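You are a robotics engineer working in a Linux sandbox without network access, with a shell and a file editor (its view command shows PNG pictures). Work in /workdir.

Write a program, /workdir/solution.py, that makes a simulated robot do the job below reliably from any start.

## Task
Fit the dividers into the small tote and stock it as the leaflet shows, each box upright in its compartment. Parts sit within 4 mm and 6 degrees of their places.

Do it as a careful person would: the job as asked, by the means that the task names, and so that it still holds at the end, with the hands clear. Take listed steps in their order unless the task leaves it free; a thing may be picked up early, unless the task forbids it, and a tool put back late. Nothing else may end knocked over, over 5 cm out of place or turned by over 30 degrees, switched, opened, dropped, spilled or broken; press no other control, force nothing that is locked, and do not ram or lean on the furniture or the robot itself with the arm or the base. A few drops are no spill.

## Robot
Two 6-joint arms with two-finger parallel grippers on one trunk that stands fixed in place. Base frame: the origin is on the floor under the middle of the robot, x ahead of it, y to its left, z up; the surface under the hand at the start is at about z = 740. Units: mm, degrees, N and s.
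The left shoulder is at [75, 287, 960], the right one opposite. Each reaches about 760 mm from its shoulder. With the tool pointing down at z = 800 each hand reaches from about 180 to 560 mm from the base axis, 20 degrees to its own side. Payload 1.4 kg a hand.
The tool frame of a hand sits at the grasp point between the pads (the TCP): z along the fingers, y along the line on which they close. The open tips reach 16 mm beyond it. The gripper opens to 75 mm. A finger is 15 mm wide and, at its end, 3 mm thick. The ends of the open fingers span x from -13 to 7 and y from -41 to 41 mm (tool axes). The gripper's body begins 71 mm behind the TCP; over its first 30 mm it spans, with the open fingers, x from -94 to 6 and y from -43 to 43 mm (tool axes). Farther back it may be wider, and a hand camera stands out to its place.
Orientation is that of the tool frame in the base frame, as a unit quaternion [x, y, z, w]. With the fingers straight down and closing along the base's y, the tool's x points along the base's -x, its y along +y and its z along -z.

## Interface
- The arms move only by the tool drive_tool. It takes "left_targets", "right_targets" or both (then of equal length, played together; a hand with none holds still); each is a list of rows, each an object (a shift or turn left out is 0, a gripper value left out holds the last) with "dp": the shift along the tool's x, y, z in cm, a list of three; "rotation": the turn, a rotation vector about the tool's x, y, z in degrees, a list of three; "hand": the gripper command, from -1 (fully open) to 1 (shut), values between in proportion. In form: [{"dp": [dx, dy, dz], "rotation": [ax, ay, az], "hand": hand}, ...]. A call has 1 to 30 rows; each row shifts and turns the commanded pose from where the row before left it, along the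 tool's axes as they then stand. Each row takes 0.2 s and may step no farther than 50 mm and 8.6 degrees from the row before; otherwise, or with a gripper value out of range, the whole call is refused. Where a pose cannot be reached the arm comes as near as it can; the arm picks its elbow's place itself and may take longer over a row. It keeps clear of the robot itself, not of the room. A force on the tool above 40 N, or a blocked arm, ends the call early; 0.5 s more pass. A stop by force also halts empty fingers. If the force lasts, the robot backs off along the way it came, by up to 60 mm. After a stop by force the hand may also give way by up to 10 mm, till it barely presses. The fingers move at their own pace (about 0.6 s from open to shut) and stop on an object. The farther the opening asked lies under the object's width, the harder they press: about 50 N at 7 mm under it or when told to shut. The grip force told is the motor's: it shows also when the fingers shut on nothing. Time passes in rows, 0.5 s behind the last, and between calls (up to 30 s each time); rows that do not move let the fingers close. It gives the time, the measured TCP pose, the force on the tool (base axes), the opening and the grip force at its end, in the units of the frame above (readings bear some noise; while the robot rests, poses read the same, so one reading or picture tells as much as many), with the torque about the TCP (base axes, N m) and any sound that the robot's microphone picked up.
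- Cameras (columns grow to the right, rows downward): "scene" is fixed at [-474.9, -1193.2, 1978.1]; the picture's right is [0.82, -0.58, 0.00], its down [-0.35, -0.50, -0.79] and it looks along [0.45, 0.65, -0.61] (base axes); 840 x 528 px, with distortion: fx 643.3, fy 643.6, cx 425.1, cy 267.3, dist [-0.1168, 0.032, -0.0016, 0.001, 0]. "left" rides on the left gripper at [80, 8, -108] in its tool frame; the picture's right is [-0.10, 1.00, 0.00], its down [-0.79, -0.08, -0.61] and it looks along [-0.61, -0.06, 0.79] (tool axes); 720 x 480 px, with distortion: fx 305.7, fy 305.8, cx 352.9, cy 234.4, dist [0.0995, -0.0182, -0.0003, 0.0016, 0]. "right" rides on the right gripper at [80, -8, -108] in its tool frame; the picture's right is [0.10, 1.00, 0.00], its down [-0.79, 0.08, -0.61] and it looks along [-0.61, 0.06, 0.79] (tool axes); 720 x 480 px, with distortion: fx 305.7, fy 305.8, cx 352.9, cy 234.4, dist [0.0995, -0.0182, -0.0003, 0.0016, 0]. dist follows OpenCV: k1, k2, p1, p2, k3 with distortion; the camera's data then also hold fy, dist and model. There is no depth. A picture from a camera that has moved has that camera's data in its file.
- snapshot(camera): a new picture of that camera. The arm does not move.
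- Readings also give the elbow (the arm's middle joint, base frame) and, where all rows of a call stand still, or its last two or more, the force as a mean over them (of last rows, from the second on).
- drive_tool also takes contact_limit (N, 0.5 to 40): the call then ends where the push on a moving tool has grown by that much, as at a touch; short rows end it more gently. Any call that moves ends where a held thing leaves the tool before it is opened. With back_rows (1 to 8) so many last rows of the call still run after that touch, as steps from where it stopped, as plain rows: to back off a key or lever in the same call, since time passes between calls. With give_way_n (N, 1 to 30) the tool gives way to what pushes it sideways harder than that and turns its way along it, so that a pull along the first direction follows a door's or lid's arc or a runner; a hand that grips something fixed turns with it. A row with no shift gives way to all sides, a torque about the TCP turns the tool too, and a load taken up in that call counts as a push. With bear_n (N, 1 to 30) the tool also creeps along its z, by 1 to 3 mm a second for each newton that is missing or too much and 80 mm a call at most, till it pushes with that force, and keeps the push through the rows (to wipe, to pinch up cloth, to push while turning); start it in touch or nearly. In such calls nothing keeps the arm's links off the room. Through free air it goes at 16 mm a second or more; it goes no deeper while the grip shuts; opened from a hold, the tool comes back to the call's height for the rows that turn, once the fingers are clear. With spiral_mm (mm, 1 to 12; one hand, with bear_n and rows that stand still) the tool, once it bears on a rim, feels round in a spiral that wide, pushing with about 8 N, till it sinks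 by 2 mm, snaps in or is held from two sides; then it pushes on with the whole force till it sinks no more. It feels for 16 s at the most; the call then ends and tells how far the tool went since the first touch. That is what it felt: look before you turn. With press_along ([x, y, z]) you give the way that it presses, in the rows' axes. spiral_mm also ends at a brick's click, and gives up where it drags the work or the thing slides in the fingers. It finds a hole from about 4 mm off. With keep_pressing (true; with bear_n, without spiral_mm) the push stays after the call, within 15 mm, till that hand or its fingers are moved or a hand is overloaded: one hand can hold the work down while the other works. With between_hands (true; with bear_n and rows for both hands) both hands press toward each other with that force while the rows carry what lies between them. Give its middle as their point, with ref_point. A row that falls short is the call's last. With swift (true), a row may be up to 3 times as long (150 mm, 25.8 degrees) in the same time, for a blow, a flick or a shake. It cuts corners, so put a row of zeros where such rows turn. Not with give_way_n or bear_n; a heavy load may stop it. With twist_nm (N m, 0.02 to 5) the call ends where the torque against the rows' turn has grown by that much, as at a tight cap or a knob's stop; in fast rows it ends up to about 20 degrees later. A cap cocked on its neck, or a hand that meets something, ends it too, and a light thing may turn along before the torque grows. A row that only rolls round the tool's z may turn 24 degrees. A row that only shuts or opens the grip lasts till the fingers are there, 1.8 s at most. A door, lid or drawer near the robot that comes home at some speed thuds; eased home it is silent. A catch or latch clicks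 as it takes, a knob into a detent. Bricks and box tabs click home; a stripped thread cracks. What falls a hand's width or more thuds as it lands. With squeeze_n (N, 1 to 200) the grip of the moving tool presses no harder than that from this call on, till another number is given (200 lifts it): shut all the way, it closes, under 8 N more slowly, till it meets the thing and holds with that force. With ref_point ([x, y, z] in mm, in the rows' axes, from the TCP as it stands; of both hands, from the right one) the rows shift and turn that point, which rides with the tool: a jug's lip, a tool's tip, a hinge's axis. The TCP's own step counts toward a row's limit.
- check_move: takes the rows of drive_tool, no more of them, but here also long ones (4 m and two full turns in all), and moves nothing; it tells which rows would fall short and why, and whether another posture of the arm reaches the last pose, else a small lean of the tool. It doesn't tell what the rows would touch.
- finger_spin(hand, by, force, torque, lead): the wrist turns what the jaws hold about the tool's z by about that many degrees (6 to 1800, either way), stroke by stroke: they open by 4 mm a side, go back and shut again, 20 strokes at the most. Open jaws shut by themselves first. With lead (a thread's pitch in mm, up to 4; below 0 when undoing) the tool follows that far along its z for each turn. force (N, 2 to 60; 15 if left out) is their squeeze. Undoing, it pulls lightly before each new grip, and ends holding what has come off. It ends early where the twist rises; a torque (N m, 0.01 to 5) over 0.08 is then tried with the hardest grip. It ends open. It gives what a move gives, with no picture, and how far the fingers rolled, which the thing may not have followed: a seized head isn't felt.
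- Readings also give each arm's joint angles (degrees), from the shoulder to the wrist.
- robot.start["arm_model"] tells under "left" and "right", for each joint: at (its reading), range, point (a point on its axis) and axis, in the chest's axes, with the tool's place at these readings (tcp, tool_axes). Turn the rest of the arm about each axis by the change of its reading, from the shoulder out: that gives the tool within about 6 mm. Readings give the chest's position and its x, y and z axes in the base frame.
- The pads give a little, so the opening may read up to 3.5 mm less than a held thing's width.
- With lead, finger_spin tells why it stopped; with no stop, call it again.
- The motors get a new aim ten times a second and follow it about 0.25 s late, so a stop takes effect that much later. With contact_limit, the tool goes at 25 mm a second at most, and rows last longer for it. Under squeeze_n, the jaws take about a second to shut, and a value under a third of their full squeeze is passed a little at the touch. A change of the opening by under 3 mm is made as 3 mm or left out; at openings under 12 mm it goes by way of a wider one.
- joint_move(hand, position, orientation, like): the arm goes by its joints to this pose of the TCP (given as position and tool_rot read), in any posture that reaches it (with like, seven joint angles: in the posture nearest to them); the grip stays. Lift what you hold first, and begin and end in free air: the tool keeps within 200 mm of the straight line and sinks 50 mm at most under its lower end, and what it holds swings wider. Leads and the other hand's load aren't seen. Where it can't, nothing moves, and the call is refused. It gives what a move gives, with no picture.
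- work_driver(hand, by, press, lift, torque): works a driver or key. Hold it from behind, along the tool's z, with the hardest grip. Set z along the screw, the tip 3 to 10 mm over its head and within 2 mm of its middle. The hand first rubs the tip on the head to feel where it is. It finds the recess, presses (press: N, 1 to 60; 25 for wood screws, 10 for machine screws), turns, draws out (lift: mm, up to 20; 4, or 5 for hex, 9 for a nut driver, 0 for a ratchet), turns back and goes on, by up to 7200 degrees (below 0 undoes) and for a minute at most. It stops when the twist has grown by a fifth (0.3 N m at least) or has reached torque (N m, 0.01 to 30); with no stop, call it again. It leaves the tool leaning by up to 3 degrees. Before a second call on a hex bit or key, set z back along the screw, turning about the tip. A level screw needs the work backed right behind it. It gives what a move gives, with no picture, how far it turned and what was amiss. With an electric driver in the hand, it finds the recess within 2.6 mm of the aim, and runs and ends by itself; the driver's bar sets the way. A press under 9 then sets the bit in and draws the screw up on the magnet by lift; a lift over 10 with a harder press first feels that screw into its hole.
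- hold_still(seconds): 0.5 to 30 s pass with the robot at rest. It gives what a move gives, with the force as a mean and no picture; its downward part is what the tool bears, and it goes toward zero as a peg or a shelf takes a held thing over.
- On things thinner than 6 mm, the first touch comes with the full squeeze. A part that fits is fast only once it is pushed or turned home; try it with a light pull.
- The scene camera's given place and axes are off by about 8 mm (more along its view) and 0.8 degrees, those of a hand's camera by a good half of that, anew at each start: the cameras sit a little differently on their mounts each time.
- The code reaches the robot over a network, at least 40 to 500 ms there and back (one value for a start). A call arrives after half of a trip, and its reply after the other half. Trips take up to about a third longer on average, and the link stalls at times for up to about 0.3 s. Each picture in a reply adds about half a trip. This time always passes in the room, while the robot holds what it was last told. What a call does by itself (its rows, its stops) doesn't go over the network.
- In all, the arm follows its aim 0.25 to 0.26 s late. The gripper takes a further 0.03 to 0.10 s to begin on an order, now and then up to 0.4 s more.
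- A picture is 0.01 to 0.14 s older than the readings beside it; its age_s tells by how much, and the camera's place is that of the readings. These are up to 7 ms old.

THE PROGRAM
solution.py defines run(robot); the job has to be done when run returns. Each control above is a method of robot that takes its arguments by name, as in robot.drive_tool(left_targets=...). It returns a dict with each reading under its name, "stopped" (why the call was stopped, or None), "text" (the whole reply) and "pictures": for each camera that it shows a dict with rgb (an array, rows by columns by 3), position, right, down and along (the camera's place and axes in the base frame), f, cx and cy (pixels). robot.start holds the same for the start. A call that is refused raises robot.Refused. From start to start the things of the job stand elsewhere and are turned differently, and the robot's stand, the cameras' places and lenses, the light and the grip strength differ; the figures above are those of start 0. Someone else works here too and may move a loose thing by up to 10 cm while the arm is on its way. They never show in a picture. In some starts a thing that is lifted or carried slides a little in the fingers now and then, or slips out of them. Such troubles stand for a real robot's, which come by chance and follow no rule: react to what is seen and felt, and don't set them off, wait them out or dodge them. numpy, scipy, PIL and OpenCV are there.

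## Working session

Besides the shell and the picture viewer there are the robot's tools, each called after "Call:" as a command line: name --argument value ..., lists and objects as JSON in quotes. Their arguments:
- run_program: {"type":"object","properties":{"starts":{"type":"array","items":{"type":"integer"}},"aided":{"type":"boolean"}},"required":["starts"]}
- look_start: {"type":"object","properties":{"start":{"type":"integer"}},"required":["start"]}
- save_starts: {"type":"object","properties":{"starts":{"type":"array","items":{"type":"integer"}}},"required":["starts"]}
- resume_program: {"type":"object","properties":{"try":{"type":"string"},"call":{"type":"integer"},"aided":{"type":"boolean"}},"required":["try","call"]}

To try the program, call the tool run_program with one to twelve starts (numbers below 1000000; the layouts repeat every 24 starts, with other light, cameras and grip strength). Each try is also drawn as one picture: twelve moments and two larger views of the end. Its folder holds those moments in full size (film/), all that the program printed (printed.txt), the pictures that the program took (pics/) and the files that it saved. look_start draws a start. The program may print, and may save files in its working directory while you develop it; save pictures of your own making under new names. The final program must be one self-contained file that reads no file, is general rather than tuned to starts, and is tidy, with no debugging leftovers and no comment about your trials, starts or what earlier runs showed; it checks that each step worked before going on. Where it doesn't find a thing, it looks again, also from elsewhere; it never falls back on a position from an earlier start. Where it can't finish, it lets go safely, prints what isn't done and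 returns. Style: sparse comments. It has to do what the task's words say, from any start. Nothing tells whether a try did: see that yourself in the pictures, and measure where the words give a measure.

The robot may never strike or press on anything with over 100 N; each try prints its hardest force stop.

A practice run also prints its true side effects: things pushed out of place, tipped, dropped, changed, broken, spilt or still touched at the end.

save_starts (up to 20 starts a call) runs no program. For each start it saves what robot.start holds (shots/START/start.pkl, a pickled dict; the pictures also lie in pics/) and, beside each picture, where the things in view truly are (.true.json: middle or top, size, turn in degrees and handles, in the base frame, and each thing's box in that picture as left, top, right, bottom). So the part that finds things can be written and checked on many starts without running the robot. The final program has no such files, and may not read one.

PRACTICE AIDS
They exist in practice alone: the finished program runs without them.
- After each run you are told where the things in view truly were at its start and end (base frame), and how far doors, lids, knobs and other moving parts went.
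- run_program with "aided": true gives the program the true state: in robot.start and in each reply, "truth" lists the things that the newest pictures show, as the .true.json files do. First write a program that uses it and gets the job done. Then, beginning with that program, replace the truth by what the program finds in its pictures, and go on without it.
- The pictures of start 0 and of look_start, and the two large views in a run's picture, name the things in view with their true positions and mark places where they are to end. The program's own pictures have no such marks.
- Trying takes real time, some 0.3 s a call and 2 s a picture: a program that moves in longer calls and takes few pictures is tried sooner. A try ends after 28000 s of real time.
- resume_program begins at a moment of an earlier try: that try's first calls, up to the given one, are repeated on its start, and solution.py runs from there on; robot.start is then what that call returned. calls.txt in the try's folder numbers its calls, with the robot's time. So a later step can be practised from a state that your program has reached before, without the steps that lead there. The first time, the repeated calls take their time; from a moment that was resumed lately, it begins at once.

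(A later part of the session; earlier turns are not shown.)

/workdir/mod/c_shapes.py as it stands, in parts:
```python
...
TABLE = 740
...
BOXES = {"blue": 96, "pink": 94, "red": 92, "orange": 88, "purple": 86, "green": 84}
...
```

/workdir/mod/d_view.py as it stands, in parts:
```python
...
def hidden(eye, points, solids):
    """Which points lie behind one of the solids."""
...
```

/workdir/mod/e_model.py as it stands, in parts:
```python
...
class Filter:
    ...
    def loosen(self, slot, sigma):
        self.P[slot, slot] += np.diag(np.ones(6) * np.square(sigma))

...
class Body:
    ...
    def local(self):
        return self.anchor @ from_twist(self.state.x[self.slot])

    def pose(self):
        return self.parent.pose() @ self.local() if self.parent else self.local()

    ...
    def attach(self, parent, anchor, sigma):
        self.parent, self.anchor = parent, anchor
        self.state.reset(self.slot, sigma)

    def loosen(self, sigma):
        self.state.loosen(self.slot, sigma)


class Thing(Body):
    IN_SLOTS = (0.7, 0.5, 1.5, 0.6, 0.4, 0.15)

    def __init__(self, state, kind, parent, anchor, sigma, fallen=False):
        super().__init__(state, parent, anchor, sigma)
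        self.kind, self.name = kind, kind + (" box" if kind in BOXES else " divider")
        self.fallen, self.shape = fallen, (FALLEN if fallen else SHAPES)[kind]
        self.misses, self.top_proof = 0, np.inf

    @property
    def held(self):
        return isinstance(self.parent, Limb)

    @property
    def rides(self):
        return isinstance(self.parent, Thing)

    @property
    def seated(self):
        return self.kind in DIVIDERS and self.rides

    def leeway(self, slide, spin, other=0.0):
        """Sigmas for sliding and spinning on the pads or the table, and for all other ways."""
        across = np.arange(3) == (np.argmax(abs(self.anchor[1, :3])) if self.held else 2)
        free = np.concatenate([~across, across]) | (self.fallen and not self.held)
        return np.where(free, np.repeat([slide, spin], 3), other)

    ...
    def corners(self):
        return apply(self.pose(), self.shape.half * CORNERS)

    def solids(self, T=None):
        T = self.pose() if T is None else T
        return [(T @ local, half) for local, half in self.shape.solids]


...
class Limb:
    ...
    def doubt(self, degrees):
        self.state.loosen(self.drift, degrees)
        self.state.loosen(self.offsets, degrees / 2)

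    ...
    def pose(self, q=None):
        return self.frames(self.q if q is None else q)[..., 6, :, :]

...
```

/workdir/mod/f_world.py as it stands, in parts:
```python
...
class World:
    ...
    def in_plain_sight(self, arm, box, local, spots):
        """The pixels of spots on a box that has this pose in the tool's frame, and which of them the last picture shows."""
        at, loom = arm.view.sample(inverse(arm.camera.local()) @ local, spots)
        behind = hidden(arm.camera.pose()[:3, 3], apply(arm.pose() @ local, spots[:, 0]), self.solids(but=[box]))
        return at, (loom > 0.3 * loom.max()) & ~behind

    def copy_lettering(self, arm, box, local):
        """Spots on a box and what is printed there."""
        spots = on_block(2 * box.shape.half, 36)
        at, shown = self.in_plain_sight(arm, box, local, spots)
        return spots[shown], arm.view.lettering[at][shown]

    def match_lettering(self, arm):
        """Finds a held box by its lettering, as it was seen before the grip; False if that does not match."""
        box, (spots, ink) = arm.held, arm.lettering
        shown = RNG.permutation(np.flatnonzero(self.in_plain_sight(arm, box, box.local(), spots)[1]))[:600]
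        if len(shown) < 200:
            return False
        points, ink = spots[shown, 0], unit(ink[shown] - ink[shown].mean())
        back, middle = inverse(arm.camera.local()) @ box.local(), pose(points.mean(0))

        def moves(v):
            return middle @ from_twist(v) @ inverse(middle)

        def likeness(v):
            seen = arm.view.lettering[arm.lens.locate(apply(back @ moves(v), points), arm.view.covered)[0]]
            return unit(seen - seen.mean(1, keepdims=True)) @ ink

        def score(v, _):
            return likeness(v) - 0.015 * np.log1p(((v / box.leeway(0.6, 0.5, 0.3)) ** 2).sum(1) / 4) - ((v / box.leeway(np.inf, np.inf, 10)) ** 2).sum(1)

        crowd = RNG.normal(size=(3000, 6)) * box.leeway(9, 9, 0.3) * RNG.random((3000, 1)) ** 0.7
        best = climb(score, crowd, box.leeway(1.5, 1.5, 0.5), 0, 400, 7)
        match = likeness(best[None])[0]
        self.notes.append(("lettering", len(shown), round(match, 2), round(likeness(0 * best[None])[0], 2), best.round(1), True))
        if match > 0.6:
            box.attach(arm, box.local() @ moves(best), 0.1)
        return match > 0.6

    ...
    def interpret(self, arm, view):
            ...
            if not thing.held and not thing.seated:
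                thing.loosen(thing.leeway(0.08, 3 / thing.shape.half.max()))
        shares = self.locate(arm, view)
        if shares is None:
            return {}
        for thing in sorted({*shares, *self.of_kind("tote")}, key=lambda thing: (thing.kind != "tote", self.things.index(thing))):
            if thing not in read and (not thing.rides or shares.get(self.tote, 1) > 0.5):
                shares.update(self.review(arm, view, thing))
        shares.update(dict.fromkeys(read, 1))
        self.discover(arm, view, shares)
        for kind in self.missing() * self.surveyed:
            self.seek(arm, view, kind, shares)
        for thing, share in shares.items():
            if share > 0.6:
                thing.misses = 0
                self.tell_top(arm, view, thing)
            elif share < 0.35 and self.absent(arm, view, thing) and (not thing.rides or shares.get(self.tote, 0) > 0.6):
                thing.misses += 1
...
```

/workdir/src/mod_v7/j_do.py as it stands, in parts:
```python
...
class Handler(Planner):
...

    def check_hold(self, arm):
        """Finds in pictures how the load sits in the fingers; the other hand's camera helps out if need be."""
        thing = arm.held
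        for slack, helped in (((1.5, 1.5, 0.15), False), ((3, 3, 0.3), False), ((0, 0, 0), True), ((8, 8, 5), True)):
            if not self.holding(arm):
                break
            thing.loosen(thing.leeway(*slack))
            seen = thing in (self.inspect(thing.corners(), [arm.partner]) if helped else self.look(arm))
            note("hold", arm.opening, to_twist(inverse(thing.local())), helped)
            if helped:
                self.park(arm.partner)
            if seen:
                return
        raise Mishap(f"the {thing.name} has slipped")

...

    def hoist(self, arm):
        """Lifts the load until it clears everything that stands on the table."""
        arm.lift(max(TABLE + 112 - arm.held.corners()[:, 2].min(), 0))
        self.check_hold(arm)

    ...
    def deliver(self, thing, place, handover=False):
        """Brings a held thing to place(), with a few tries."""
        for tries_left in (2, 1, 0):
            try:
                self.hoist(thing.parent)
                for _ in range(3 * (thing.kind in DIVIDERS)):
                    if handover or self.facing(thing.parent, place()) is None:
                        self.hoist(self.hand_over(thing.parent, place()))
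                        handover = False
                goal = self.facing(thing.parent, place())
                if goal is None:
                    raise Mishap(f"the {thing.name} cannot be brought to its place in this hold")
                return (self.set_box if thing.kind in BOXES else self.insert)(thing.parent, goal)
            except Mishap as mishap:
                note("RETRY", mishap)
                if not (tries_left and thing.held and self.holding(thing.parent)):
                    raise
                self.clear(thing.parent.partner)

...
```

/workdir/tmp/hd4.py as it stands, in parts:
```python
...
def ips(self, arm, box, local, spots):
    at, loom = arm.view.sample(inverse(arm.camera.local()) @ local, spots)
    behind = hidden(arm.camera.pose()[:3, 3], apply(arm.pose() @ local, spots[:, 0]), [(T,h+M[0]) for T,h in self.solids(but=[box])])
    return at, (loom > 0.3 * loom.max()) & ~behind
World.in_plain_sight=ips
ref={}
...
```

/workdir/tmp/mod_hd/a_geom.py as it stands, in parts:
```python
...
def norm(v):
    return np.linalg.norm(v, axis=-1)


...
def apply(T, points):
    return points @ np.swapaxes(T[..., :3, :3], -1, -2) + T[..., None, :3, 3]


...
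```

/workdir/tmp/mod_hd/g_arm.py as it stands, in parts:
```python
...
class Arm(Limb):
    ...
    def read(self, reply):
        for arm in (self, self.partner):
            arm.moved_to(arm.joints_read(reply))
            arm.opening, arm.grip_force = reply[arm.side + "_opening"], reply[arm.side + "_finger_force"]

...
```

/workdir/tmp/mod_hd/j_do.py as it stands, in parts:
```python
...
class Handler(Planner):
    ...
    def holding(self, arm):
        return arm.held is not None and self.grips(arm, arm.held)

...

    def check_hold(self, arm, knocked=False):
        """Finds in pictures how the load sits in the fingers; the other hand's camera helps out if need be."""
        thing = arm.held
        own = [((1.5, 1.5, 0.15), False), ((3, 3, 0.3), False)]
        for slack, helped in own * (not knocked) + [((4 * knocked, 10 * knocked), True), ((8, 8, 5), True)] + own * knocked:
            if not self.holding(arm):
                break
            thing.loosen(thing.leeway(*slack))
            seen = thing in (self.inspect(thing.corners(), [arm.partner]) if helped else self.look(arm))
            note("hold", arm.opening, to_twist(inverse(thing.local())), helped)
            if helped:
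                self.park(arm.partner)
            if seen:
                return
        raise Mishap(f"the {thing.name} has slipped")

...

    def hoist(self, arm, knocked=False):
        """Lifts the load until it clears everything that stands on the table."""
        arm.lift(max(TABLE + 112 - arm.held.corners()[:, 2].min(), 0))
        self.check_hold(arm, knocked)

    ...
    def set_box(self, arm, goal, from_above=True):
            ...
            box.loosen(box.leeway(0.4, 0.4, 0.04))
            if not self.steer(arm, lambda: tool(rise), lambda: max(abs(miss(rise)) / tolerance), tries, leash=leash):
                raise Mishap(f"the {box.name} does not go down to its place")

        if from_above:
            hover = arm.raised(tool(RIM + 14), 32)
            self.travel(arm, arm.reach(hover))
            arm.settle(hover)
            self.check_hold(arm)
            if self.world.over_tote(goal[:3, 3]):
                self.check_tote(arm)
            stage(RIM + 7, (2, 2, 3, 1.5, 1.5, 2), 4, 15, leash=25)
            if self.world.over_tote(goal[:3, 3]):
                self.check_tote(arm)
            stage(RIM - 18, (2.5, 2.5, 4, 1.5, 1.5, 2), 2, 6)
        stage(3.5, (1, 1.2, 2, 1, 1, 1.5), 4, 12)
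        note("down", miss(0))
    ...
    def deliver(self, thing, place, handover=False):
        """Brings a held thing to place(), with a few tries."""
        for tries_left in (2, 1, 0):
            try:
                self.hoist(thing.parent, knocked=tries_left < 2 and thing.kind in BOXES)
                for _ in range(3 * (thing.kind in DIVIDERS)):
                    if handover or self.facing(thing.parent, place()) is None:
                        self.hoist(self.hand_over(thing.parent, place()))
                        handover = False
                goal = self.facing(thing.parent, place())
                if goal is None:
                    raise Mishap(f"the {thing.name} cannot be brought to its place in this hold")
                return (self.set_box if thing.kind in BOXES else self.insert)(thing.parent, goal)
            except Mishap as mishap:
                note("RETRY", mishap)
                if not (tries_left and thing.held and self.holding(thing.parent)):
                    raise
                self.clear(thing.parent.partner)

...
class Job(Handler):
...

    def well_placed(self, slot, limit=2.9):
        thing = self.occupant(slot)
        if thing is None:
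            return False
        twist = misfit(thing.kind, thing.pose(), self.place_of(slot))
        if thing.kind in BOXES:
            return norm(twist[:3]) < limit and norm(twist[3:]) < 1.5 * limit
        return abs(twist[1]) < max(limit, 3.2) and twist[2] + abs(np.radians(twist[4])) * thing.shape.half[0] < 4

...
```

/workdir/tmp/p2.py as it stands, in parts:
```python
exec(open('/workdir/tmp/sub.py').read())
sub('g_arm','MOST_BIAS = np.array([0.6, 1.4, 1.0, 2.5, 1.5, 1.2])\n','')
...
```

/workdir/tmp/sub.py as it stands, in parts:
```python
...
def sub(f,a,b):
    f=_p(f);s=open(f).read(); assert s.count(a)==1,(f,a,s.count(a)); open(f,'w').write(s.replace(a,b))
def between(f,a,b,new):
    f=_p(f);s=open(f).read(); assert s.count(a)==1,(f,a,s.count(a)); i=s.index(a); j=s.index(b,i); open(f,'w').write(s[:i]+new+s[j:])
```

View /workdir/tmp/o.png

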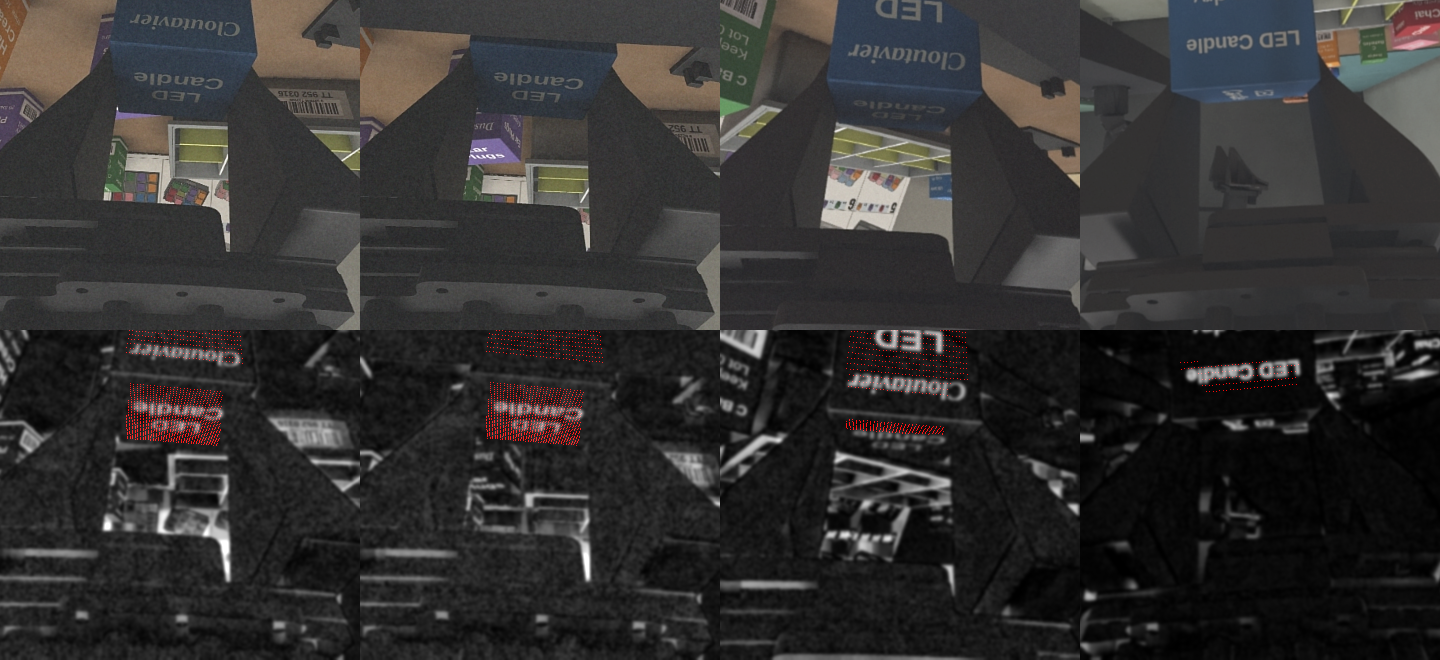

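```bash
cd /workdir && pkill -f hd2.py; cat > tmp/ed.py <<'E'
exec(open('tmp/sub.py').read())
sub('f_world','''        behind = hidden(arm.camera.pose()[:3, 3], apply(arm.pose() @ local, spots[:, 0]), self.solids(but=[box]))
''','''        behind = hidden(arm.camera.pose()[:3, 3], apply(arm.pose() @ local, spots[:, 0]),
                        [(T, half + 3) for T, half in self.solids(but=[box])])
''')
sub('f_world','if len(shown) < 200:','if len(shown) < 120:')
sub('f_world','''            return likeness(v) - 0.015 * np.log1p(((v / box.leeway(0.6, 0.5, 0.3)) ** 2).sum(1) / 4) - ((v / box.leeway(np.inf, np.inf, 10)) ** 2).sum(1)
''','''            return (likeness(v) - 0.015 * np.log1p(norm(v / box.leeway(1.2, 1, 0.6)) ** 2)
                    - norm(v / box.leeway(np.inf, np.inf, 10)) ** 2)
''')
sub('f_world','''            box.attach(arm, box.local() @ moves(best), 0.1)
''','''            box.attach(arm, box.local() @ moves(best), box.leeway(0.5, 0.2, 0.15) if box.aloft else 0.1)
''')
sub('f_world','''"""Finds a held box by its lettering, as it was seen before the grip; False if that does not match."""''','''"""Finds a held box by its lettering, as it was seen before; False if that does not match."""''')
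sub('f_world','''        shares.update(dict.fromkeys(read, 1))
''','''        if arm.held and arm.held.kind in BOXES and arm.held.aloft and shares.get(arm.held, 0) > 0.8:
            arm.lettering = self.copy_lettering(arm, arm.held, arm.held.local())
        shares.update(dict.fromkeys(read, 1))
''')
sub('e_model','''    def leeway(self''','''    @property
    def aloft(self):
        return self.corners()[:, 2].min() > TABLE + 70

    def leeway(self''')
between('j_do','    def check_hold(','            if not self.holding(arm):\n                break','''    def check_hold(self, arm):
        """Finds in pictures how the load sits in the fingers; the other hand's camera helps out if need be."""
        thing = arm.held
        for slack, helped in (((1.5, 1.5, 0.15), False), ((3, 3, 0.3), False), ((0, 0), True), ((8, 8, 0.5), True)):
''')
sub('j_do','''            thing.loosen(thing.leeway(*slack))
            seen''','''            thing.loosen(thing.leeway(*slack))
            arm.doubt(0.5 * (slack[0] > 3))
            seen''')
sub('j_do','def hoist(self, arm, knocked=False):','def hoist(self, arm):')
sub('j_do','self.check_hold(arm, knocked)','self.check_hold(arm)')
sub('j_do','self.hoist(thing.parent, knocked=tries_left < 2 and thing.kind in BOXES)','self.hoist(thing.parent)')
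sub('j_do','limit=2.9','limit=2.6')
E
cat tmp/sub.py; python3 tmp/ed.py; grep -n -A18 "def check_hold" mod/j_do.py; cat mod/g_arm.py mod/h_job.py
```

```text
def _p(f): return f if '/' in f else '/workdir/mod/'+f+('' if f.endswith('.py') else '.py')
def sub(f,a,b):
    f=_p(f);s=open(f).read(); assert s.count(a)==1,(f,a,s.count(a)); open(f,'w').write(s.replace(a,b))
def between(f,a,b,new):
    f=_p(f);s=open(f).read(); assert s.count(a)==1,(f,a,s.count(a)); i=s.index(a); j=s.index(b,i); open(f,'w').write(s[:i]+new+s[j:])
79:    def check_hold(self, arm):
80-        """Finds in pictures how the load sits in the fingers; the other hand's camera helps out if need be."""
81-        thing = arm.held
82-        for slack, helped in (((1.5, 1.5, 0.15), False), ((3, 3, 0.3), False), ((0, 0), True), ((8, 8, 0.5), True)):
83-            if not self.holding(arm):
84-                break
85-            thing.loosen(thing.leeway(*slack))
86-            arm.doubt(0.5 * (slack[0] > 3))
87-            seen = thing in (self.inspect(thing.corners(), [arm.partner]) if helped else self.look(arm))
88-            note("hold", arm.opening, to_twist(inverse(thing.local())), helped)
89-            if helped:
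90-                self.park(arm.partner)
91-            if seen:
92-                return
93-        raise Mishap(f"the {thing.name} has slipped")
94-
95-    def check_tote(self, arm):
96-        """Makes sure of the tote before a load goes down into it."""
97-        if not self.in_view(self.world.tote):
# ---------------------------------------------------------------- moving

DITHER = np.outer([*np.linspace(2.4, 0.7, 20) * (-1) ** np.arange(20), 0], FRICTION * [1, 1, -1, 1, 1, 1])
CRUISE = 868
PARKED = np.array([-35, -12, 105, 70, 90, 0.0])
# What the robot keeps clear of by its own readings: its plate, its column and the arms' feet.
TRUNK = [(shift(30, 0, 830), np.array([139, 440, 36])), (shift(0, 0, 1200), np.array([65, 65, 500])),
         *[(shift(60, y, 930), np.array([68, 68, 70])) for y in (-300, 300)]]


def way_out(T):
    """The direction in which open fingers come and go: upward along their pads, or else straight back."""
    straight = (abs(T[..., 2, 1:2]) > 0.5) | (T[..., 2, 3:] > CRUISE)
    return np.where(straight, -T[..., :3, 2], unit(Z - T[..., 2, 1:2] * T[..., :3, 1]))


class Mishap(Exception):
    """A step did not go as planned; the job takes stock and goes on."""


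class Arm(Limb):
    def __init__(self, robot, state, side):
        super().__init__(state, side, robot.start)
        self.robot, self.grip_force, self.partner, self.sees = robot, 0, None, set()
        self.aim, self.bias, self.rows_since_sync = self.q, np.zeros(6), np.inf

    def read(self, reply):
        for arm in (self, self.partner):
            arm.moved_to(arm.joints_read(reply))
            arm.opening, arm.grip_force = reply[arm.side + "_opening"], reply[arm.side + "_finger_force"]

    def send(self, rows, **options):
        for k in range(0, len(rows), 30):
            reply = self.robot.drive_tool(**{self.side + "_targets": rows[k:k + 30]}, **options)
            self.read(reply)
            trouble = reply["stopped"] or next((key for key in reply if "out of reach" in key), None)
            if trouble:
                self.aim, self.bias, self.rows_since_sync = self.q, np.zeros(6), np.inf
                raise Mishap(f"{self.side} arm: {trouble}")
        self.rows_since_sync += len(rows)

    def resync(self):
        """Makes the commanded pose known: rows only add to it, and their errors add up."""
        T = forward(self.sign, self.aim)
        try:
            self.read(self.robot.joint_move(hand=self.side, position=T[:3, 3].tolist(),
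                                            orientation=Rotation.from_matrix(T[:3, :3]).as_quat().tolist(),
                                            like=np.insert(self.aim, 2, 0).tolist()))
            self.rows_since_sync = 0
        except self.robot.Refused:
            note("REFUSED resync")
            pass

    def drive(self, waypoints, speed=40, **options):
        """Goes through joint waypoints, in rows of at most speed mm."""
        if self.rows_since_sync == np.inf:
            self.resync()
        path = [self.aim]
        for q in waypoints:
            way = forward(self.sign, np.linspace(path[-1], q, 9))
            steps = to_twist(inverse(way[:-1]) @ way[1:])
            count = 8 * max(norm(steps[:, :3]).max() / speed, norm(steps[:, 3:]).max() / min(speed / 5, 8))
            path += list(np.linspace(path[-1], q, 1 + max(1, int(np.ceil(count))))[1:])
        poses = forward(self.sign, np.array(path))
        self.aim = path[-1]
        self.send([{"dp": (step[:3] / 10).tolist(), "rotation": step[3:].tolist()}
                   for step in to_twist(inverse(poses[:-1]) @ poses[1:])], **options)

    def set_opening(self, opening, **options):
        self.send([{"hand": float(np.clip(1 - opening / 37.5, -1, 1))}, {}], **options)

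    def reach(self, T):
        q = self.joints_for(T)
        if np.min(joint_margin(q)) < -0.5:
            raise Mishap(f"out of the {self.side} arm's reach")
        return q

    def raised(self, T, height, direction=Z):
        """The pose off T by that height, or as far as the arm reaches."""
        rises = pose(np.outer(np.linspace(0, height, 25), direction)) @ T
        return rises[np.cumprod(joint_margin(self.joints_for(rises[1:])) > 2).sum()]

    def glide(self, T, speed=15, dither=DITHER, free=True, **options):
        """Goes in a straight line, leading each joint by its friction, and comes to rest there."""
        start = self.pose()
        twist = to_twist(inverse(start) @ T)
        count = int(np.ceil(max(norm(twist[:3]) / speed, norm(twist[3:]) * 5 / speed, 1)))
        line = np.vstack([self.q, self.reach(start @ from_twist(np.arange(1, count + 1)[:, None] / count * twist))])
        lead = FRICTION * np.clip(np.diff(line, axis=0) / 0.2, -1, 1) * 0.8
        self.drive([*(line[1:] + lead + self.bias), *(line[-1] + self.bias + dither)], **options)
        if len(dither) and free:
            self.learn(line[-1])

    def settle(self, T, free=True):
        """Shakes the joints free of their friction at a pose nearby."""
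        q = self.reach(T)
        self.drive(q + self.bias + DITHER)
        if free:
            self.learn(q)

    def learn(self, q):
        """Takes a miss in free air into the bias; less of what mere friction may explain."""
        def limited(change, most):
            twist = to_twist(inverse(forward(self.sign, q)) @ forward(self.sign, q + change))
            return change * most / max(norm(twist[:3]), 6 * norm(twist[3:]), most)

        miss = limited(q - self.q, 18)
        self.bias = limited(self.bias + 0.9 * miss - 0.45 * np.clip(miss, -0.4 * FRICTION, 0.4 * FRICTION), 35)

    def lift(self, height, direction=Z, speed=15):
        self.glide(self.raised(self.pose(), height, direction), speed, DITHER[:0])

    def withdraw(self):
        """Takes the open fingers away from what stands between them."""
        self.bias, direction = np.zeros(6), way_out(self.pose())
        self.lift(26, direction, 8)
        self.lift(max(CRUISE - self.pose()[2, 3], 35), direction)

    def clearance(self, q, solids, opening=None, load=None, between=(), other=None):
        """The room in mm around the arm at each row of joints; the fingers may touch the solids between them."""
        q, opening = np.atleast_2d(q), self.opening if opening is None else opening
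        slight = np.concatenate([finger_points(opening, side) for side in (-1, 1)] + ([] if load is None else [load]), -2)
        true, read = self.frames(q), with_tool(link_frames(self.sign, q))
        centres, points = self.ball_centres(true), apply(true[:, 6], slight)
        radii, hand = self.balls[:, 3] + np.where(self.links < 3, 10, 4), self.links > 2
        rooms = [np.minimum(gap(centres, [*solids, *between]), centres[..., 2] - TABLE) - radii,
                 np.minimum(gap(points, solids, 35), points[..., 2] - TABLE),
                 gap(self.ball_centres(read)[:, hand], TRUNK) - radii[hand] + 10,
                 gap(apply(read[:, 6], slight), TRUNK, 35)]
        if other is not None:
            rooms.append((norm(centres[:, :, None] - other[:, :3]) - other[:, 3]).min(2) - radii - 15)
            rooms.append((norm(points[:, ::3, None] - other[:, :3]) - other[:, 3]).min(2) - 15)
        return np.hstack(rooms).min(1)

    def load(self):
        return apply(self.held.local(), thinned(SHAPES[self.held.kind].edges[:, 0], 90)) if self.held else None

    def bulk(self, q=None, loaded=True):
        """Balls (x, y, z, radius) that take in the arm and, with the smallest radius, its fingers and load."""
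        frames = self.frames(self.q if q is None else q)
        slight = np.vstack([finger_points(self.opening, side)[::4] for side in (-1, 1)]
                           + ([self.load()[::2]] if self.held and loaded else []))
        return np.vstack([np.column_stack([self.ball_centres(frames), self.balls[:, 3]]),
                          np.column_stack([apply(frames[6], slight), np.full(len(slight), 4)])])

    def route(self, goal, solids, other):
        """Joint waypoints that keep the arm and its load clear on the way to the goal, or None."""
        def room(q):
            return self.clearance(q, solids, load=self.load(), other=other)

        ends = np.array([self.q, goal])
        tools, rooms = self.pose(ends), room(ends)

        def free(a, b):
            way = np.linspace(a, b, 2 + int(abs(b - a).max() / 3))
            off = norm(self.pose(way)[:, None, :3, 3] - tools[:, :3, 3])
            return (room(way) >= np.minimum((rooms - 3 + 0.15 * off).min(1), 22)).all()

        if free(self.q, goal):
            return [goal]
        inward = (self.stand.anchor[:3, 3] - tools[:, :3, 3]) * [1, 1, 0]
        for attempt in range(200):
            raised = pose(inward * RNG.uniform(-0.002 * attempt, min(0.02 * attempt, 0.5), (2, 1))
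                          + Z * RNG.uniform(20, 60 + 2 * attempt, (2, 1)))
            vias = self.joints_for(raised @ tools) + RNG.normal(size=(2, 6)) * max(attempt - 30, 0) / 8
            if joint_margin(vias).min() > 3 and free(self.q, vias[0]) and free(vias[1], goal):
                middle = vias.mean(0) + (PARKED - vias.mean(0)) * [0, 1, 1, 0, 0, 0] * RNG.uniform(0.2, 1)
                if free(*vias):
                    return [*vias, goal]
                if free(vias[0], middle) and free(middle, vias[1]):
                    return [vias[0], middle, vias[1], goal]
        return None


# ---------------------------------------------------------------- going places and looking

def slab(top):
    """The space over the whole table up to that height."""
    return shift(520, 0, TABLE), np.array([400, 800, top - TABLE])


class Cell:
    def __init__(self, robot):
        self.robot, state = robot, Filter(46)
        self.arms = [Arm(robot, state, side) for side in ("right", "left")]
        self.arms[0].partner, self.arms[1].partner = self.arms[::-1]
        self.world = World(state, self.arms)

    def obstacles(self, but=()):
        solids = self.world.solids(but=[*but, *(arm.held for arm in self.arms)])
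        solids += [stand for kind, stand in self.world.stands.items() if kind not in but]
        if not self.world.surveyed:
            solids.append(slab(870))
        if not self.world.of_kind("leaflet"):
            solids.append((shift(800, 0, TABLE), np.array([200, 380, 280])))
        return solids

    def travel(self, arm, goal):
        """Goes to these joints, if it can above all that someone may have moved unseen."""
        solids, other = self.obstacles(), arm.partner.bulk()
        high = arm.clearance([arm.q, goal], [slab(828)], load=arm.load()).min() > 0
        way = high and arm.route(goal, [*solids, slab(828)], other) or arm.route(goal, solids, other)
        if not way:
            raise Mishap(f"no free way for the {arm.side} arm")
        arm.bias, arm.sees = arm.bias * 0.5, set()
        arm.drive(way, 28 if arm.held else 42)
        if arm.rows_since_sync > 200:
            arm.resync()

    def park(self, arm):
        if abs(arm.aim - PARKED).max() > 1:
            self.travel(arm, PARKED)

    def look(self, arm):
        """Takes a picture, and returns the things that it shows where they are thought to be."""
        shares = self.world.see(arm, self.robot.snapshot(camera=arm.side)["pictures"][arm.side])
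        arm.sees = {thing for thing, share in shares.items() if share > 0.6 - 0.05 * thing.held}
        return arm.sees

    def find(self, arm, thing):
        """Looks for a thing where it should be; if it is not seen, again with less trust in it and in the arm."""
        for slack in (0.3, 0.8, 0):
            if thing in self.look(arm):
                return True
            arm.doubt(slack)
            if thing in self.world.things:
                thing.loosen(thing.leeway(6 * slack, 6 * slack))
        return False

    def in_view(self, thing):
        return any(thing in arm.sees for arm in self.arms)

    def viewpoint(self, arm, targets, worth, ranges, other=None, count=3000):
        """Joints from which the camera has the best view; worth(eyes, visible) rates each candidate."""
        azimuth, slant = RNG.uniform(-180, 180, count), RNG.uniform(5, 60, count)
        aims = targets[RNG.integers(len(targets), size=(count, 3))]
        aims = np.where(RNG.random((count, 1)) < 0.5, aims.mean(1), aims[:, 0])
        cameras = (pose(aims) @ turn(Z, azimuth) @ turn(X, 180 + slant) @ shift(z=-RNG.uniform(*ranges, count))
                   @ turn(Z, RNG.normal(0, 20, count)) @ turn(X, -RNG.uniform(15, 30, count)))
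        joints = arm.joints_for(cameras @ inverse(arm.camera.local()))
        reached = joint_margin(joints) > 8
        joints, cameras = joints[reached], cameras[reached]
        other = arm.partner.bulk() if other is None else other
        eyes = cameras[:, :3, 3]
        visible = arm.lens.locate(apply(inverse(cameras), targets), arm.lens.cover(arm.outline(arm.camera)[:3], 14, rim=16))[1]
        visible &= ~hidden(eyes, targets, self.world.solids(but=[limb.held for limb in self.arms]))
        sight = targets - eyes[:, None]
        for *centre, radius in other[other[:, 3] > 4]:
            along = np.clip((sight * (centre - eyes[:, None])).sum(-1) / (sight ** 2).sum(-1), 0, 1)
            visible &= norm(eyes[:, None] + along[..., None] * sight - centre) > radius + 5
        rating = worth(eyes, visible) * (1 - abs(joints - arm.q).max(1) / 900)
        order = np.argsort(-rating)
        for best in (order[k:k + 25] for k in range(0, len(order), 25)):
            roomy = arm.clearance(joints[best], self.obstacles(), load=arm.load(), other=other) > 25
            if roomy.any():
                return joints[best[roomy][0]], rating[best[roomy][0]], visible[best[roomy][0]]
        return arm.q, 0, np.zeros(len(targets), bool)

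    def inspect(self, points, arms=None, ranges=(170, 400)):
        """Looks at these points, all in one picture if it can, with the arm that sees them best."""
        def worth(eyes, visible):
            return visible.mean(1) ** 4 * (1 - norm(eyes - points.mean(0)) / 1200)

        options = [(*self.viewpoint(arm, points, worth, ranges), arm) for arm in arms or self.arms]
        q, _, _, arm = max(options, key=lambda option: option[1])
        self.travel(arm, q)
        return self.look(arm)

    def inspect_tote(self, arm):
        return self.inspect(apply(self.world.tote.pose(), CORNERS[1::2] * [105, 155, 60]), [arm], (220, 400))

    def survey(self):
        """Looks over the table until everything has been seen."""
        spots = grid(range(180, 830, 45), range(-680, 580, 45), [830])
        unseen = np.ones(len(spots))

        def in_range(eyes):
            return norm(spots - eyes[:, None]) < np.minimum(500, 1.7 * (eyes[:, 2:] - 830))

        for turn_number in range(30):
            arm = self.arms[turn_number // 4 % 2]
            if len(self.world.album) >= 10:
                self.world.calibrate()
            searching = self.world.calibrated
            if searching and not self.world.missing():
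                break
            self.park(arm.partner)
            leads = [lead for lead in self.world.leads if lead[0] in self.world.missing()]
            if searching and turn_number % 2 == 0 and leads:
                kind, T = leads[-1 - turn_number // 2 % len(leads)]
                self.inspect(apply(T, 1.15 * SHAPES[kind].top), ranges=(220, 450))
                continue

            def worth(eyes, visible):
                return (visible * in_range(eyes)) @ unseen

            q, _, visible = self.viewpoint(arm, spots, worth, (260, 420))
            self.travel(arm, q)
            self.look(arm)
            unseen[visible & in_range(arm.camera.pose()[None, :3, 3])[0]] *= 0.3
        self.world.close_survey()
```

```bash
cd /workdir && cat mod/i_plan.py; cat mod/z_debug.py; cat build.sh
```

```text
# ---------------------------------------------------------------- planning

Move = collections.namedtuple("Move", "cost arm thing grasp goal handover", defaults=[False])
NO_MOVE = Move(np.inf, None, None, None, None)
EASY, HARD = 15, 40


def cheapest(moves):
    return min([NO_MOVE, *moves], key=lambda move: move.cost)


def grasps_from_above(pitches, alongs, levels, scale):
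    """Tool poses whose fingertips reach down to the levels, and what speaks against each."""
    pitch, along, level = grid(pitches, alongs, levels).T
    tip = 15 * np.cos(np.radians(pitch)) + 6 * abs(np.sin(np.radians(pitch)))
    return shift(along, 0, level + tip) @ pointing(0, pitch), (along / scale) ** 2 + (pitch / 20) ** 2


def grasps_of(kind, any_side=False):
    """Tool poses in a thing's frame, and what speaks against each."""
    half = SHAPES[kind].half
    if kind in BOXES:
        grasps, costs = grasps_from_above((-20, -10, 0, 10, 20, 30, 37, 44, 51, 58, 65, 71), (0, -6, -12, -17), [half[2] - 22], 6)
        more, extra = grasps_from_above(range(-90, 91, 9), [0], (-8, 6), 6)
        extra = 3 + extra / 10
    else:
        alongs = np.arange(24 - half[0], half[0] - 22, 7)
        grasps, costs = grasps_from_above((-40, -30, -20, -10, 0, 10, 20, 30, 37, 44, 51, 58), alongs, [half[2] - 22], 28)
        more, extra = grasps_from_above(range(-20, 41, 10), alongs[::2], (-3, -8), 28)
        more, extra = turn(X, 90) @ more, 12 + 2 * extra
    if not any_side:
        return grasps, costs
    grasps, costs = np.concatenate([grasps, more]), np.concatenate([costs, extra])
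    return np.concatenate([grasps, turn(X, 180) @ grasps]), np.tile(costs, 2)


def crowding(grasps):
    """What speaks against a grasp of a divider if the other hand is to take it by the middle."""
    hand = apply(grasps, np.array([(0, 0, 0), (-94, 0, -60), (90, 0, -120)]))[..., 0]
    return (np.maximum(45 - (hand * np.sign(hand[..., :1])).min(-1), 0) / 14) ** 2


def openings_for(kind, grasp):
    """How far the fingers may open beside a thing, the widest first."""
    width = 2 * abs(grasp[..., :3, 1]) @ SHAPES[kind].half
    return np.minimum(width[..., None] + (23, 18, 14, 10), 75)


class Planner(Cell):
    def __init__(self, robot):
        super().__init__(robot)
        self.setbacks, self.errand, self.first_stands = [], None, {}

    def place_of(self, slot):
        return self.world.tote.pose() @ slot[1]

    def occupant(self, slot):
        """The thing that stands in a slot, well or not."""
        for thing in self.world.of_kind(slot[0]):
            twist = misfit(thing.kind, thing.pose(), self.place_of(slot))
            if not thing.held and norm(twist[:3]) < 20 and norm(twist[3:]) < 25:
                return thing
        return None

    def loose(self):
        placed = [self.occupant(slot) for slot in SLOTS]
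        return [thing for thing in self.world.things if thing not in placed and thing.kind in (*BOXES, *DIVIDERS)]

    def strain(self, arm, thing, T, grasps, rise, but=(), least=1, askew=0):
        """What it costs to have the thing at T in each grasp and each of its like turns; infinite where it cannot be."""
        tools = T @ turn(Z, askew) @ turns_of(thing.kind) @ grasps[:, None]
        rises = pose(way_out(tools)[:, :, None] * np.array([[0], [45], [rise]]))
        joints = arm.joints_for(rises @ tools[:, :, None])
        margin = joint_margin(joints).min(-1)
        able = margin > least + 2
        cost = np.where(able, np.maximum(12 - margin, 0) / 2, np.inf)
        if self.world.over_tote(T[:3, 3]):  # an outstretched arm is unsteady
            cost[able] += (np.maximum(62 - joints[able][..., 2].min(-1), 0) / (11 if thing.kind in BOXES else 7)) ** 2
        if able.any():
            openings = openings_for(thing.kind, inverse(T) @ tools[able])[:, -1].repeat(2)
            room = arm.clearance(joints[able][:, :2].reshape(-1, 6), self.obstacles(but=[thing, *but]),
                                 openings, between=thing.solids(T)).reshape(-1, 2).min(1)
            cost[able] += np.where(room > least, np.maximum(7 - room, 0), np.inf)
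        for limb, tool in self.setbacks:
            if limb is arm:
                off = inverse(tool) @ tools
                cost += 12 * np.exp(-(norm(off[..., :3, 3]) / 30) ** 2 - 12 * (3 - np.trace(off[..., :3, :3], 0, -2, -1)))
        return cost

    def best_move(self, thing, goal, memo, start=None, but=(), rise=88):
        """The cheapest way to bring a thing to a goal in one hold, as if the things in but were not there.

        Without a goal, it is the best hold for a handover. A box that cannot be taken squarely is taken askew.
        """
        start = thing.pose() if start is None else start
        any_side = thing.fallen and (start[2, 2] < 0.95 or goal is None or goal[2, 2] < 0.95)
        grasps, costs = grasps_of(thing.kind, any_side)

        def strain(arm, T, height, least=1, askew=0):
            key = (arm, thing, T.tobytes(), height, askew, any_side, *but)
            if key not in memo:
                memo[key] = self.strain(arm, thing, T, grasps, height, but, least, askew)
            return memo[key]

        best = Move(np.inf, None, thing, None, goal)
        for askew, arm in itertools.product((0, -18, 18) if thing.kind in BOXES and not any_side else [0], self.arms):
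            if best.cost < abs(askew) * 2:
                break
            picks = strain(arm, start, 45, -3 if thing.fallen and thing.kind in DIVIDERS else 1, askew)
            total = picks.min(1) + abs(askew) + costs * (1 + abs(askew) / 30)
            if total.min() < best.cost:
                total += crowding(grasps) - 0.6 * costs if goal is None else strain(arm, goal, rise).min(1)
                k = np.argmin(total)
                if total[k] < best.cost:
                    grasp = turn(Z, askew) @ turns_of(thing.kind)[np.argmin(picks[k])] @ grasps[k]
                    best = Move(total[k], arm, thing, grasp, goal)
        return best

    def best_way(self, thing, goal, memo, start=None, but=()):
        """The best move to a goal; that of a divider may go by way of the other hand."""
        move = self.best_move(thing, goal, memo, start, but)
        if thing.kind in DIVIDERS and move.cost > 22:
            pick = self.best_move(thing, None, memo, start, but)
            if pick.cost + 22 < move.cost:
                return pick._replace(cost=pick.cost + 22, goal=goal, handover=True)
        return move

    def free_spots(self, box, near, away=None, lying=False):
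        """Poses on the table with room around them for a box, the handiest first."""
        spots = grid(range(200, 581, 15), range(-560, 501, 15), [TABLE + 10])
        spots = spots[self.world.on_ground(spots, 20 + 20 * lying)]
        room = gap(spots, self.obstacles(but=[box]))
        free = (room > 52 + 18 * lying) & ~self.world.over_tote(spots) & (away is None or norm(spots[:, :2] - away) > 230)
        spots, room = spots[free], room[free]
        spots = spots[np.argsort(norm(spots[:, :2] - near) - 3 * room + RNG.uniform(0, 120, len(spots)))][:60]
        return (shift(spots[:, 0], spots[:, 1], TABLE + box.shape.half[0 if lying else 2])
                @ turn(Z, RNG.uniform(-180, 180, len(spots))) @ turn(Y, 90 * lying))

    def relay(self, box, goal, stops, memo):
        """The first of two moves that bring a box to its goal by way of one of the stops."""
        found = []
        for stop in stops:
            first = self.best_move(box, stop, memo)
            cost = first.cost + 9 + (self.best_move(box, goal, memo, stop).cost if first.arm else 0)
            found += [first._replace(cost=cost)] * int(cost < np.inf)
            if len(found) > 5:
                break
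        return cheapest(found)

    def detour(self, box, goal, memo):
        """The first move of a way over the table; a lying box may have to be turned before it can be stood up."""
        near = (goal + box.pose())[:2, 3] * [0.3, 0.5]
        stops = self.free_spots(box, near)
        best = self.relay(box, goal, stops, memo)
        for stop in stops[:8 * box.fallen]:
            best = best if best.arm else self.relay(box, stop, self.free_spots(box, near, lying=True)[:30], memo)
        return best

    def unblock(self, thing, goal, memo):
        """A move that takes away the box that hinders a thing most."""
        def cost(but):
            return self.best_way(thing, None if thing.fallen else goal, memo, but=but).cost

        spot, found = thing.pose()[:2, 3], []
        for box in self.loose():
            if box.kind in BOXES and box is not thing and min(norm(box.pose()[:2, 3] - [spot, goal[:2, 3]])) < 220:
                if cost([box]) + 6 < cost([]):
                    away = cheapest(self.best_move(box, stop, memo)
                                    for stop in self.free_spots(box, box.pose()[:2, 3], spot)[:12])
                    found.append(away._replace(cost=away.cost + cost([box]) + 6 + HARD * thing.fallen))
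        return cheapest(found)

    def assign(self, slots, memo):
        """A direct move for each of the slots; what has fallen is not left out."""
        moves = []
        for kind in dict.fromkeys(kind for kind, _ in slots):
            goals = [self.place_of(slot) for slot in slots if slot[0] == kind]
            things = [thing for thing in self.loose() if thing.kind == kind]
            table = [[self.best_way(thing, goal, memo) for thing in things] for goal in goals]
            moves += min(([row[k] for row, k in zip(table, order)]
                          for order in itertools.permutations(range(len(things)), min(len(goals), len(things)))),
                         key=lambda chosen: sum(min(move.cost, HARD) - 2 * HARD * move.thing.fallen for move in chosen))
        return moves

    def plan(self, slots):
        """The next move: for what has fallen, or else for the slot that is hardest to fill."""
        memo = {}
        for move in sorted(self.assign(slots, memo), key=lambda move: (not move.thing.fallen, -move.cost)):
            if move.cost > EASY:
                move = cheapest([move, self.unblock(move.thing, move.goal, memo),
                                 self.detour(move.thing, move.goal, memo) if move.thing.kind in BOXES else NO_MOVE])
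            if move.arm:
                return move
        return NO_MOVE

    def plan_drag(self, kind, slots):
        """A small move of a stand, by one of its dividers, that brings them all within easy reach; else NO_MOVE."""
        dividers = [thing for thing in self.world.of_kind(kind) if not thing.parent and not thing.fallen]
        (place, half), memo, others = self.world.stands[kind], {}, self.obstacles(but=[kind, *dividers])
        first = nearest_turn(kind, place, self.first_stands.setdefault(kind, place))
        points = np.vstack([apply(place, grid(*[np.linspace(-1, 1, 9)] * 2, [1]) * half)]
                           + [apply(divider.pose(), divider.shape.edges[::3, 0]) for divider in dividers])

        def cost_after(D, divider):
            return min(self.best_way(divider, self.place_of(slot), memo, D @ divider.pose(), dividers).cost for slot in slots)

        dividers.sort(key=lambda divider: -cost_after(np.eye(4), divider))
        best = NO_MOVE._replace(cost=min(cost_after(np.eye(4), dividers[0]), 99) - 10 if dividers else 0)
        for _ in range(100 * (best.cost > 5)):
            twist = np.array([*turn(Z, RNG.uniform(0, 360))[:3, 0] * RNG.uniform(10, 38), 0, 0, RNG.uniform(-22, 22)])
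            way = place @ from_twist(np.linspace(0.2, 1, 5)[:, None] * twist) @ inverse(place)
            total = to_twist(inverse(first) @ way[-1] @ place)
            if norm(total[:3]) > 40 or abs(total[5]) > 24 or gap(apply(way, points), others).min() < min(8, gap(points, others).min()):
                continue
            cost = 0
            for divider in dividers:
                if cost < best.cost:
                    cost = max(cost, cost_after(way[-1], divider) + norm(twist) / 20)
            for divider in dividers * int(cost < best.cost):
                move = self.best_move(divider, way[-1] @ divider.pose(), memo, but=dividers, rise=45)
                if cost + move.cost / 5 < best.cost:
                    best = move._replace(cost=cost + move.cost / 5)
        return best if best.arm else NO_MOVE

    def plan_handover(self, giver, goal):
        """The joints at which one arm offers its divider, and the grasp in which the other takes it."""
        divider, taker, solids, count = giver.held, giver.partner, self.obstacles(), 4000
        grasps, costs = grasps_of(divider.kind)
        costs = np.minimum(costs + self.strain(taker, divider, goal, grasps, 88).min(1),
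                           HARD + 0.4 * costs + crowding(grasps))
        grasps = (turns_of(divider.kind) @ grasps[np.argsort(costs), None]).reshape(-1, 4, 4)
        back = shift(z=(0, -65))
        tools = (pose(RNG.uniform((240, -140, 900), (460, 140, 1050), (count, 3)))
                 @ pointing(RNG.uniform(-180, 180, count), RNG.uniform(0, 100, count)) @ turn(Z, RNG.uniform(-120, 120, count)))
        offers = giver.joints_for(tools[:, None] @ back)
        margins = joint_margin(offers).min(1)
        offered, offers, margins = tools[margins > 12] @ divider.local(), offers[margins > 12], margins[margins > 12]
        for grasp in grasps:
            takes = taker.joints_for((offered @ grasp)[:, None] @ back)
            margin = np.minimum(margins, joint_margin(takes).min(1)) * ((offered @ grasp)[:, 2, 3] > CRUISE + 25)
            for k in np.argsort(-1 * (margin > 12) * (np.minimum(margin, 25) + 10 * offered[:, 2, 2]))[:3]:
                if (margin[k] > 12
                        and taker.clearance(takes[k], solids, 26, between=divider.solids(offered[k]),
                                            other=giver.bulk(offers[k, 0], loaded=False)).min() > 8
                        and giver.clearance(offers[k], solids, 75, other=taker.bulk(takes[k, 0])).min() > 0
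                        and giver.clearance(offers[k, 0], [*solids, slab(828)], load=giver.load())[0] > 10):
                    return offers[k, 0], grasp
        raise Mishap(f"no way is found to hand the {divider.name} over")


# ---------------------------------------------------------------- development only
import time as _time, pickle as _pickle, traceback as _tb, os as _os
np.set_printoptions(precision=2, suppress=True, linewidth=220)
_NAMES = {'small tote': 'tote', 'long divider': 'long', 'short divider': 'short', 'candle bulb box': 'blue', 'gauze box': 'pink', 'loose tea box': 'red', 'hand cream box': 'orange', 'ear plug box': 'purple', 'small battery box': 'green'}
_D = dict(n=0, t0=_time.time(), calls=[], job=None, truth=None, sim=0)


def note(*a):
    with open('log.txt', 'a') as f:
        print(f"[{_D['n']:3d}]", *[round(float(x), 2) if isinstance(x, (float, np.floating)) else x for x in a], file=f)


def _overlay(world, arm, view, ag):
    im = np.clip(view.rgb, 0, 255).astype(np.uint8)
    cs, _ = cv2.findContours(view.covered.astype(np.uint8), cv2.RETR_LIST, cv2.CHAIN_APPROX_NONE); cv2.drawContours(im, cs, -1, (255, 0, 255), 1)
    for t, e in world.in_sight(arm, view, world.things).items():
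        T = inverse(arm.camera.pose()) @ t.pose(); uv = view.lens.pixels(apply(T, e[:, 0])); o = view.edge_offsets(T, e, 2)[0]
        for p, k in zip(uv, o): cv2.circle(im, tuple((p * 16).round().astype(int)), 12, (0, 255, 0) if abs(k) < .9 else (255, 0, 0), -1, cv2.LINE_AA, 4)
        cv2.putText(im, f"{t.kind[:3]}{ag.get(t, -1):.2f}", tuple(uv.mean(0).astype(int)), 0, .4, (255, 255, 0))
    return im


_see = World.see


def _see_logged(self, arm, picture):
    self.notes = []
    t = _time.time()
    ag = _see(self, arm, picture)
    _D['n'] += 1
    note('  see', arm.side[0], round(_time.time() - t, 1), ' '.join(f'{k.kind[:3]}{"*" if k.parent in self.arms else ""}{v:.2f}' for k, v in ag.items()))
    for k in self.notes:
        if k[-1] is not False and k[-1] is not np.False_ and k[0] != 'shade' or k[0] == 'review': note('       ', *k)
    if _os.path.exists('log.txt'):
        cv2.imwrite(f"v{_D['n']:03d}.jpg", _overlay(self, arm, self.view, ag)[..., ::-1], [1, 88])
    return ag


World.see = _see_logged


class _Recorder:
    def __init__(self, robot):
        self.robot, self.start, self.Refused = robot, robot.start, robot.Refused

    def __getattr__(self, name):
        def call(**k):
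            r = getattr(self.robot, name)(**k)
            _D['calls'].append((name, k, r))
            _D['sim'] = r.get('time', _D['sim'])
            if r.get('stopped'): note('STOPPED', r['stopped'])
            snd = [l for l in r.get('text', '').split('\n') if 'sound' in l.lower() or 'hear' in l.lower()]
            if snd: note('SOUND', snd)
            return r
        return call


_run = run
_init = Job.__init__


def _init2(self, robot):
    _D['job'] = self
    _init(self, robot)


Job.__init__ = _init2


def _report():
    if not _D["job"].world.of_kind("tote"): return
    job = _D['job']
    truth = {}
    for name, k, r in _D['calls']:
        if name == 'snapshot' and r.get('truth'):
            _D['truth'] = r['truth']
    for t in job.world.things:
        if t.parent is job.world.tote: note('FINAL', t.kind, to_twist(t.local()))
    note('FINAL tote', to_twist(job.world.tote.pose()))


def run(robot):
    cv2.setNumThreads(1)
    try:
        _run(_Recorder(robot))
        _report()
    except Exception:
        note(_tb.format_exc())
        print(_tb.format_exc()[-500:])
    finally:
        print('pictures', _D['n'], 'calls', len(_D['calls']), 'sim', _D['sim'], 'real', round(_time.time() - _D['t0']))
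        _pickle.dump(dict(start=robot.start, calls=_D['calls']), open('log.pkl', 'wb'))
#!/bin/bash
cd /workdir; cat mod/[a-y]_*.py $1 mod/z_debug.py > solution.py; python -c "import ast;ast.parse(open('solution.py').read())"; wc -l solution.py
```

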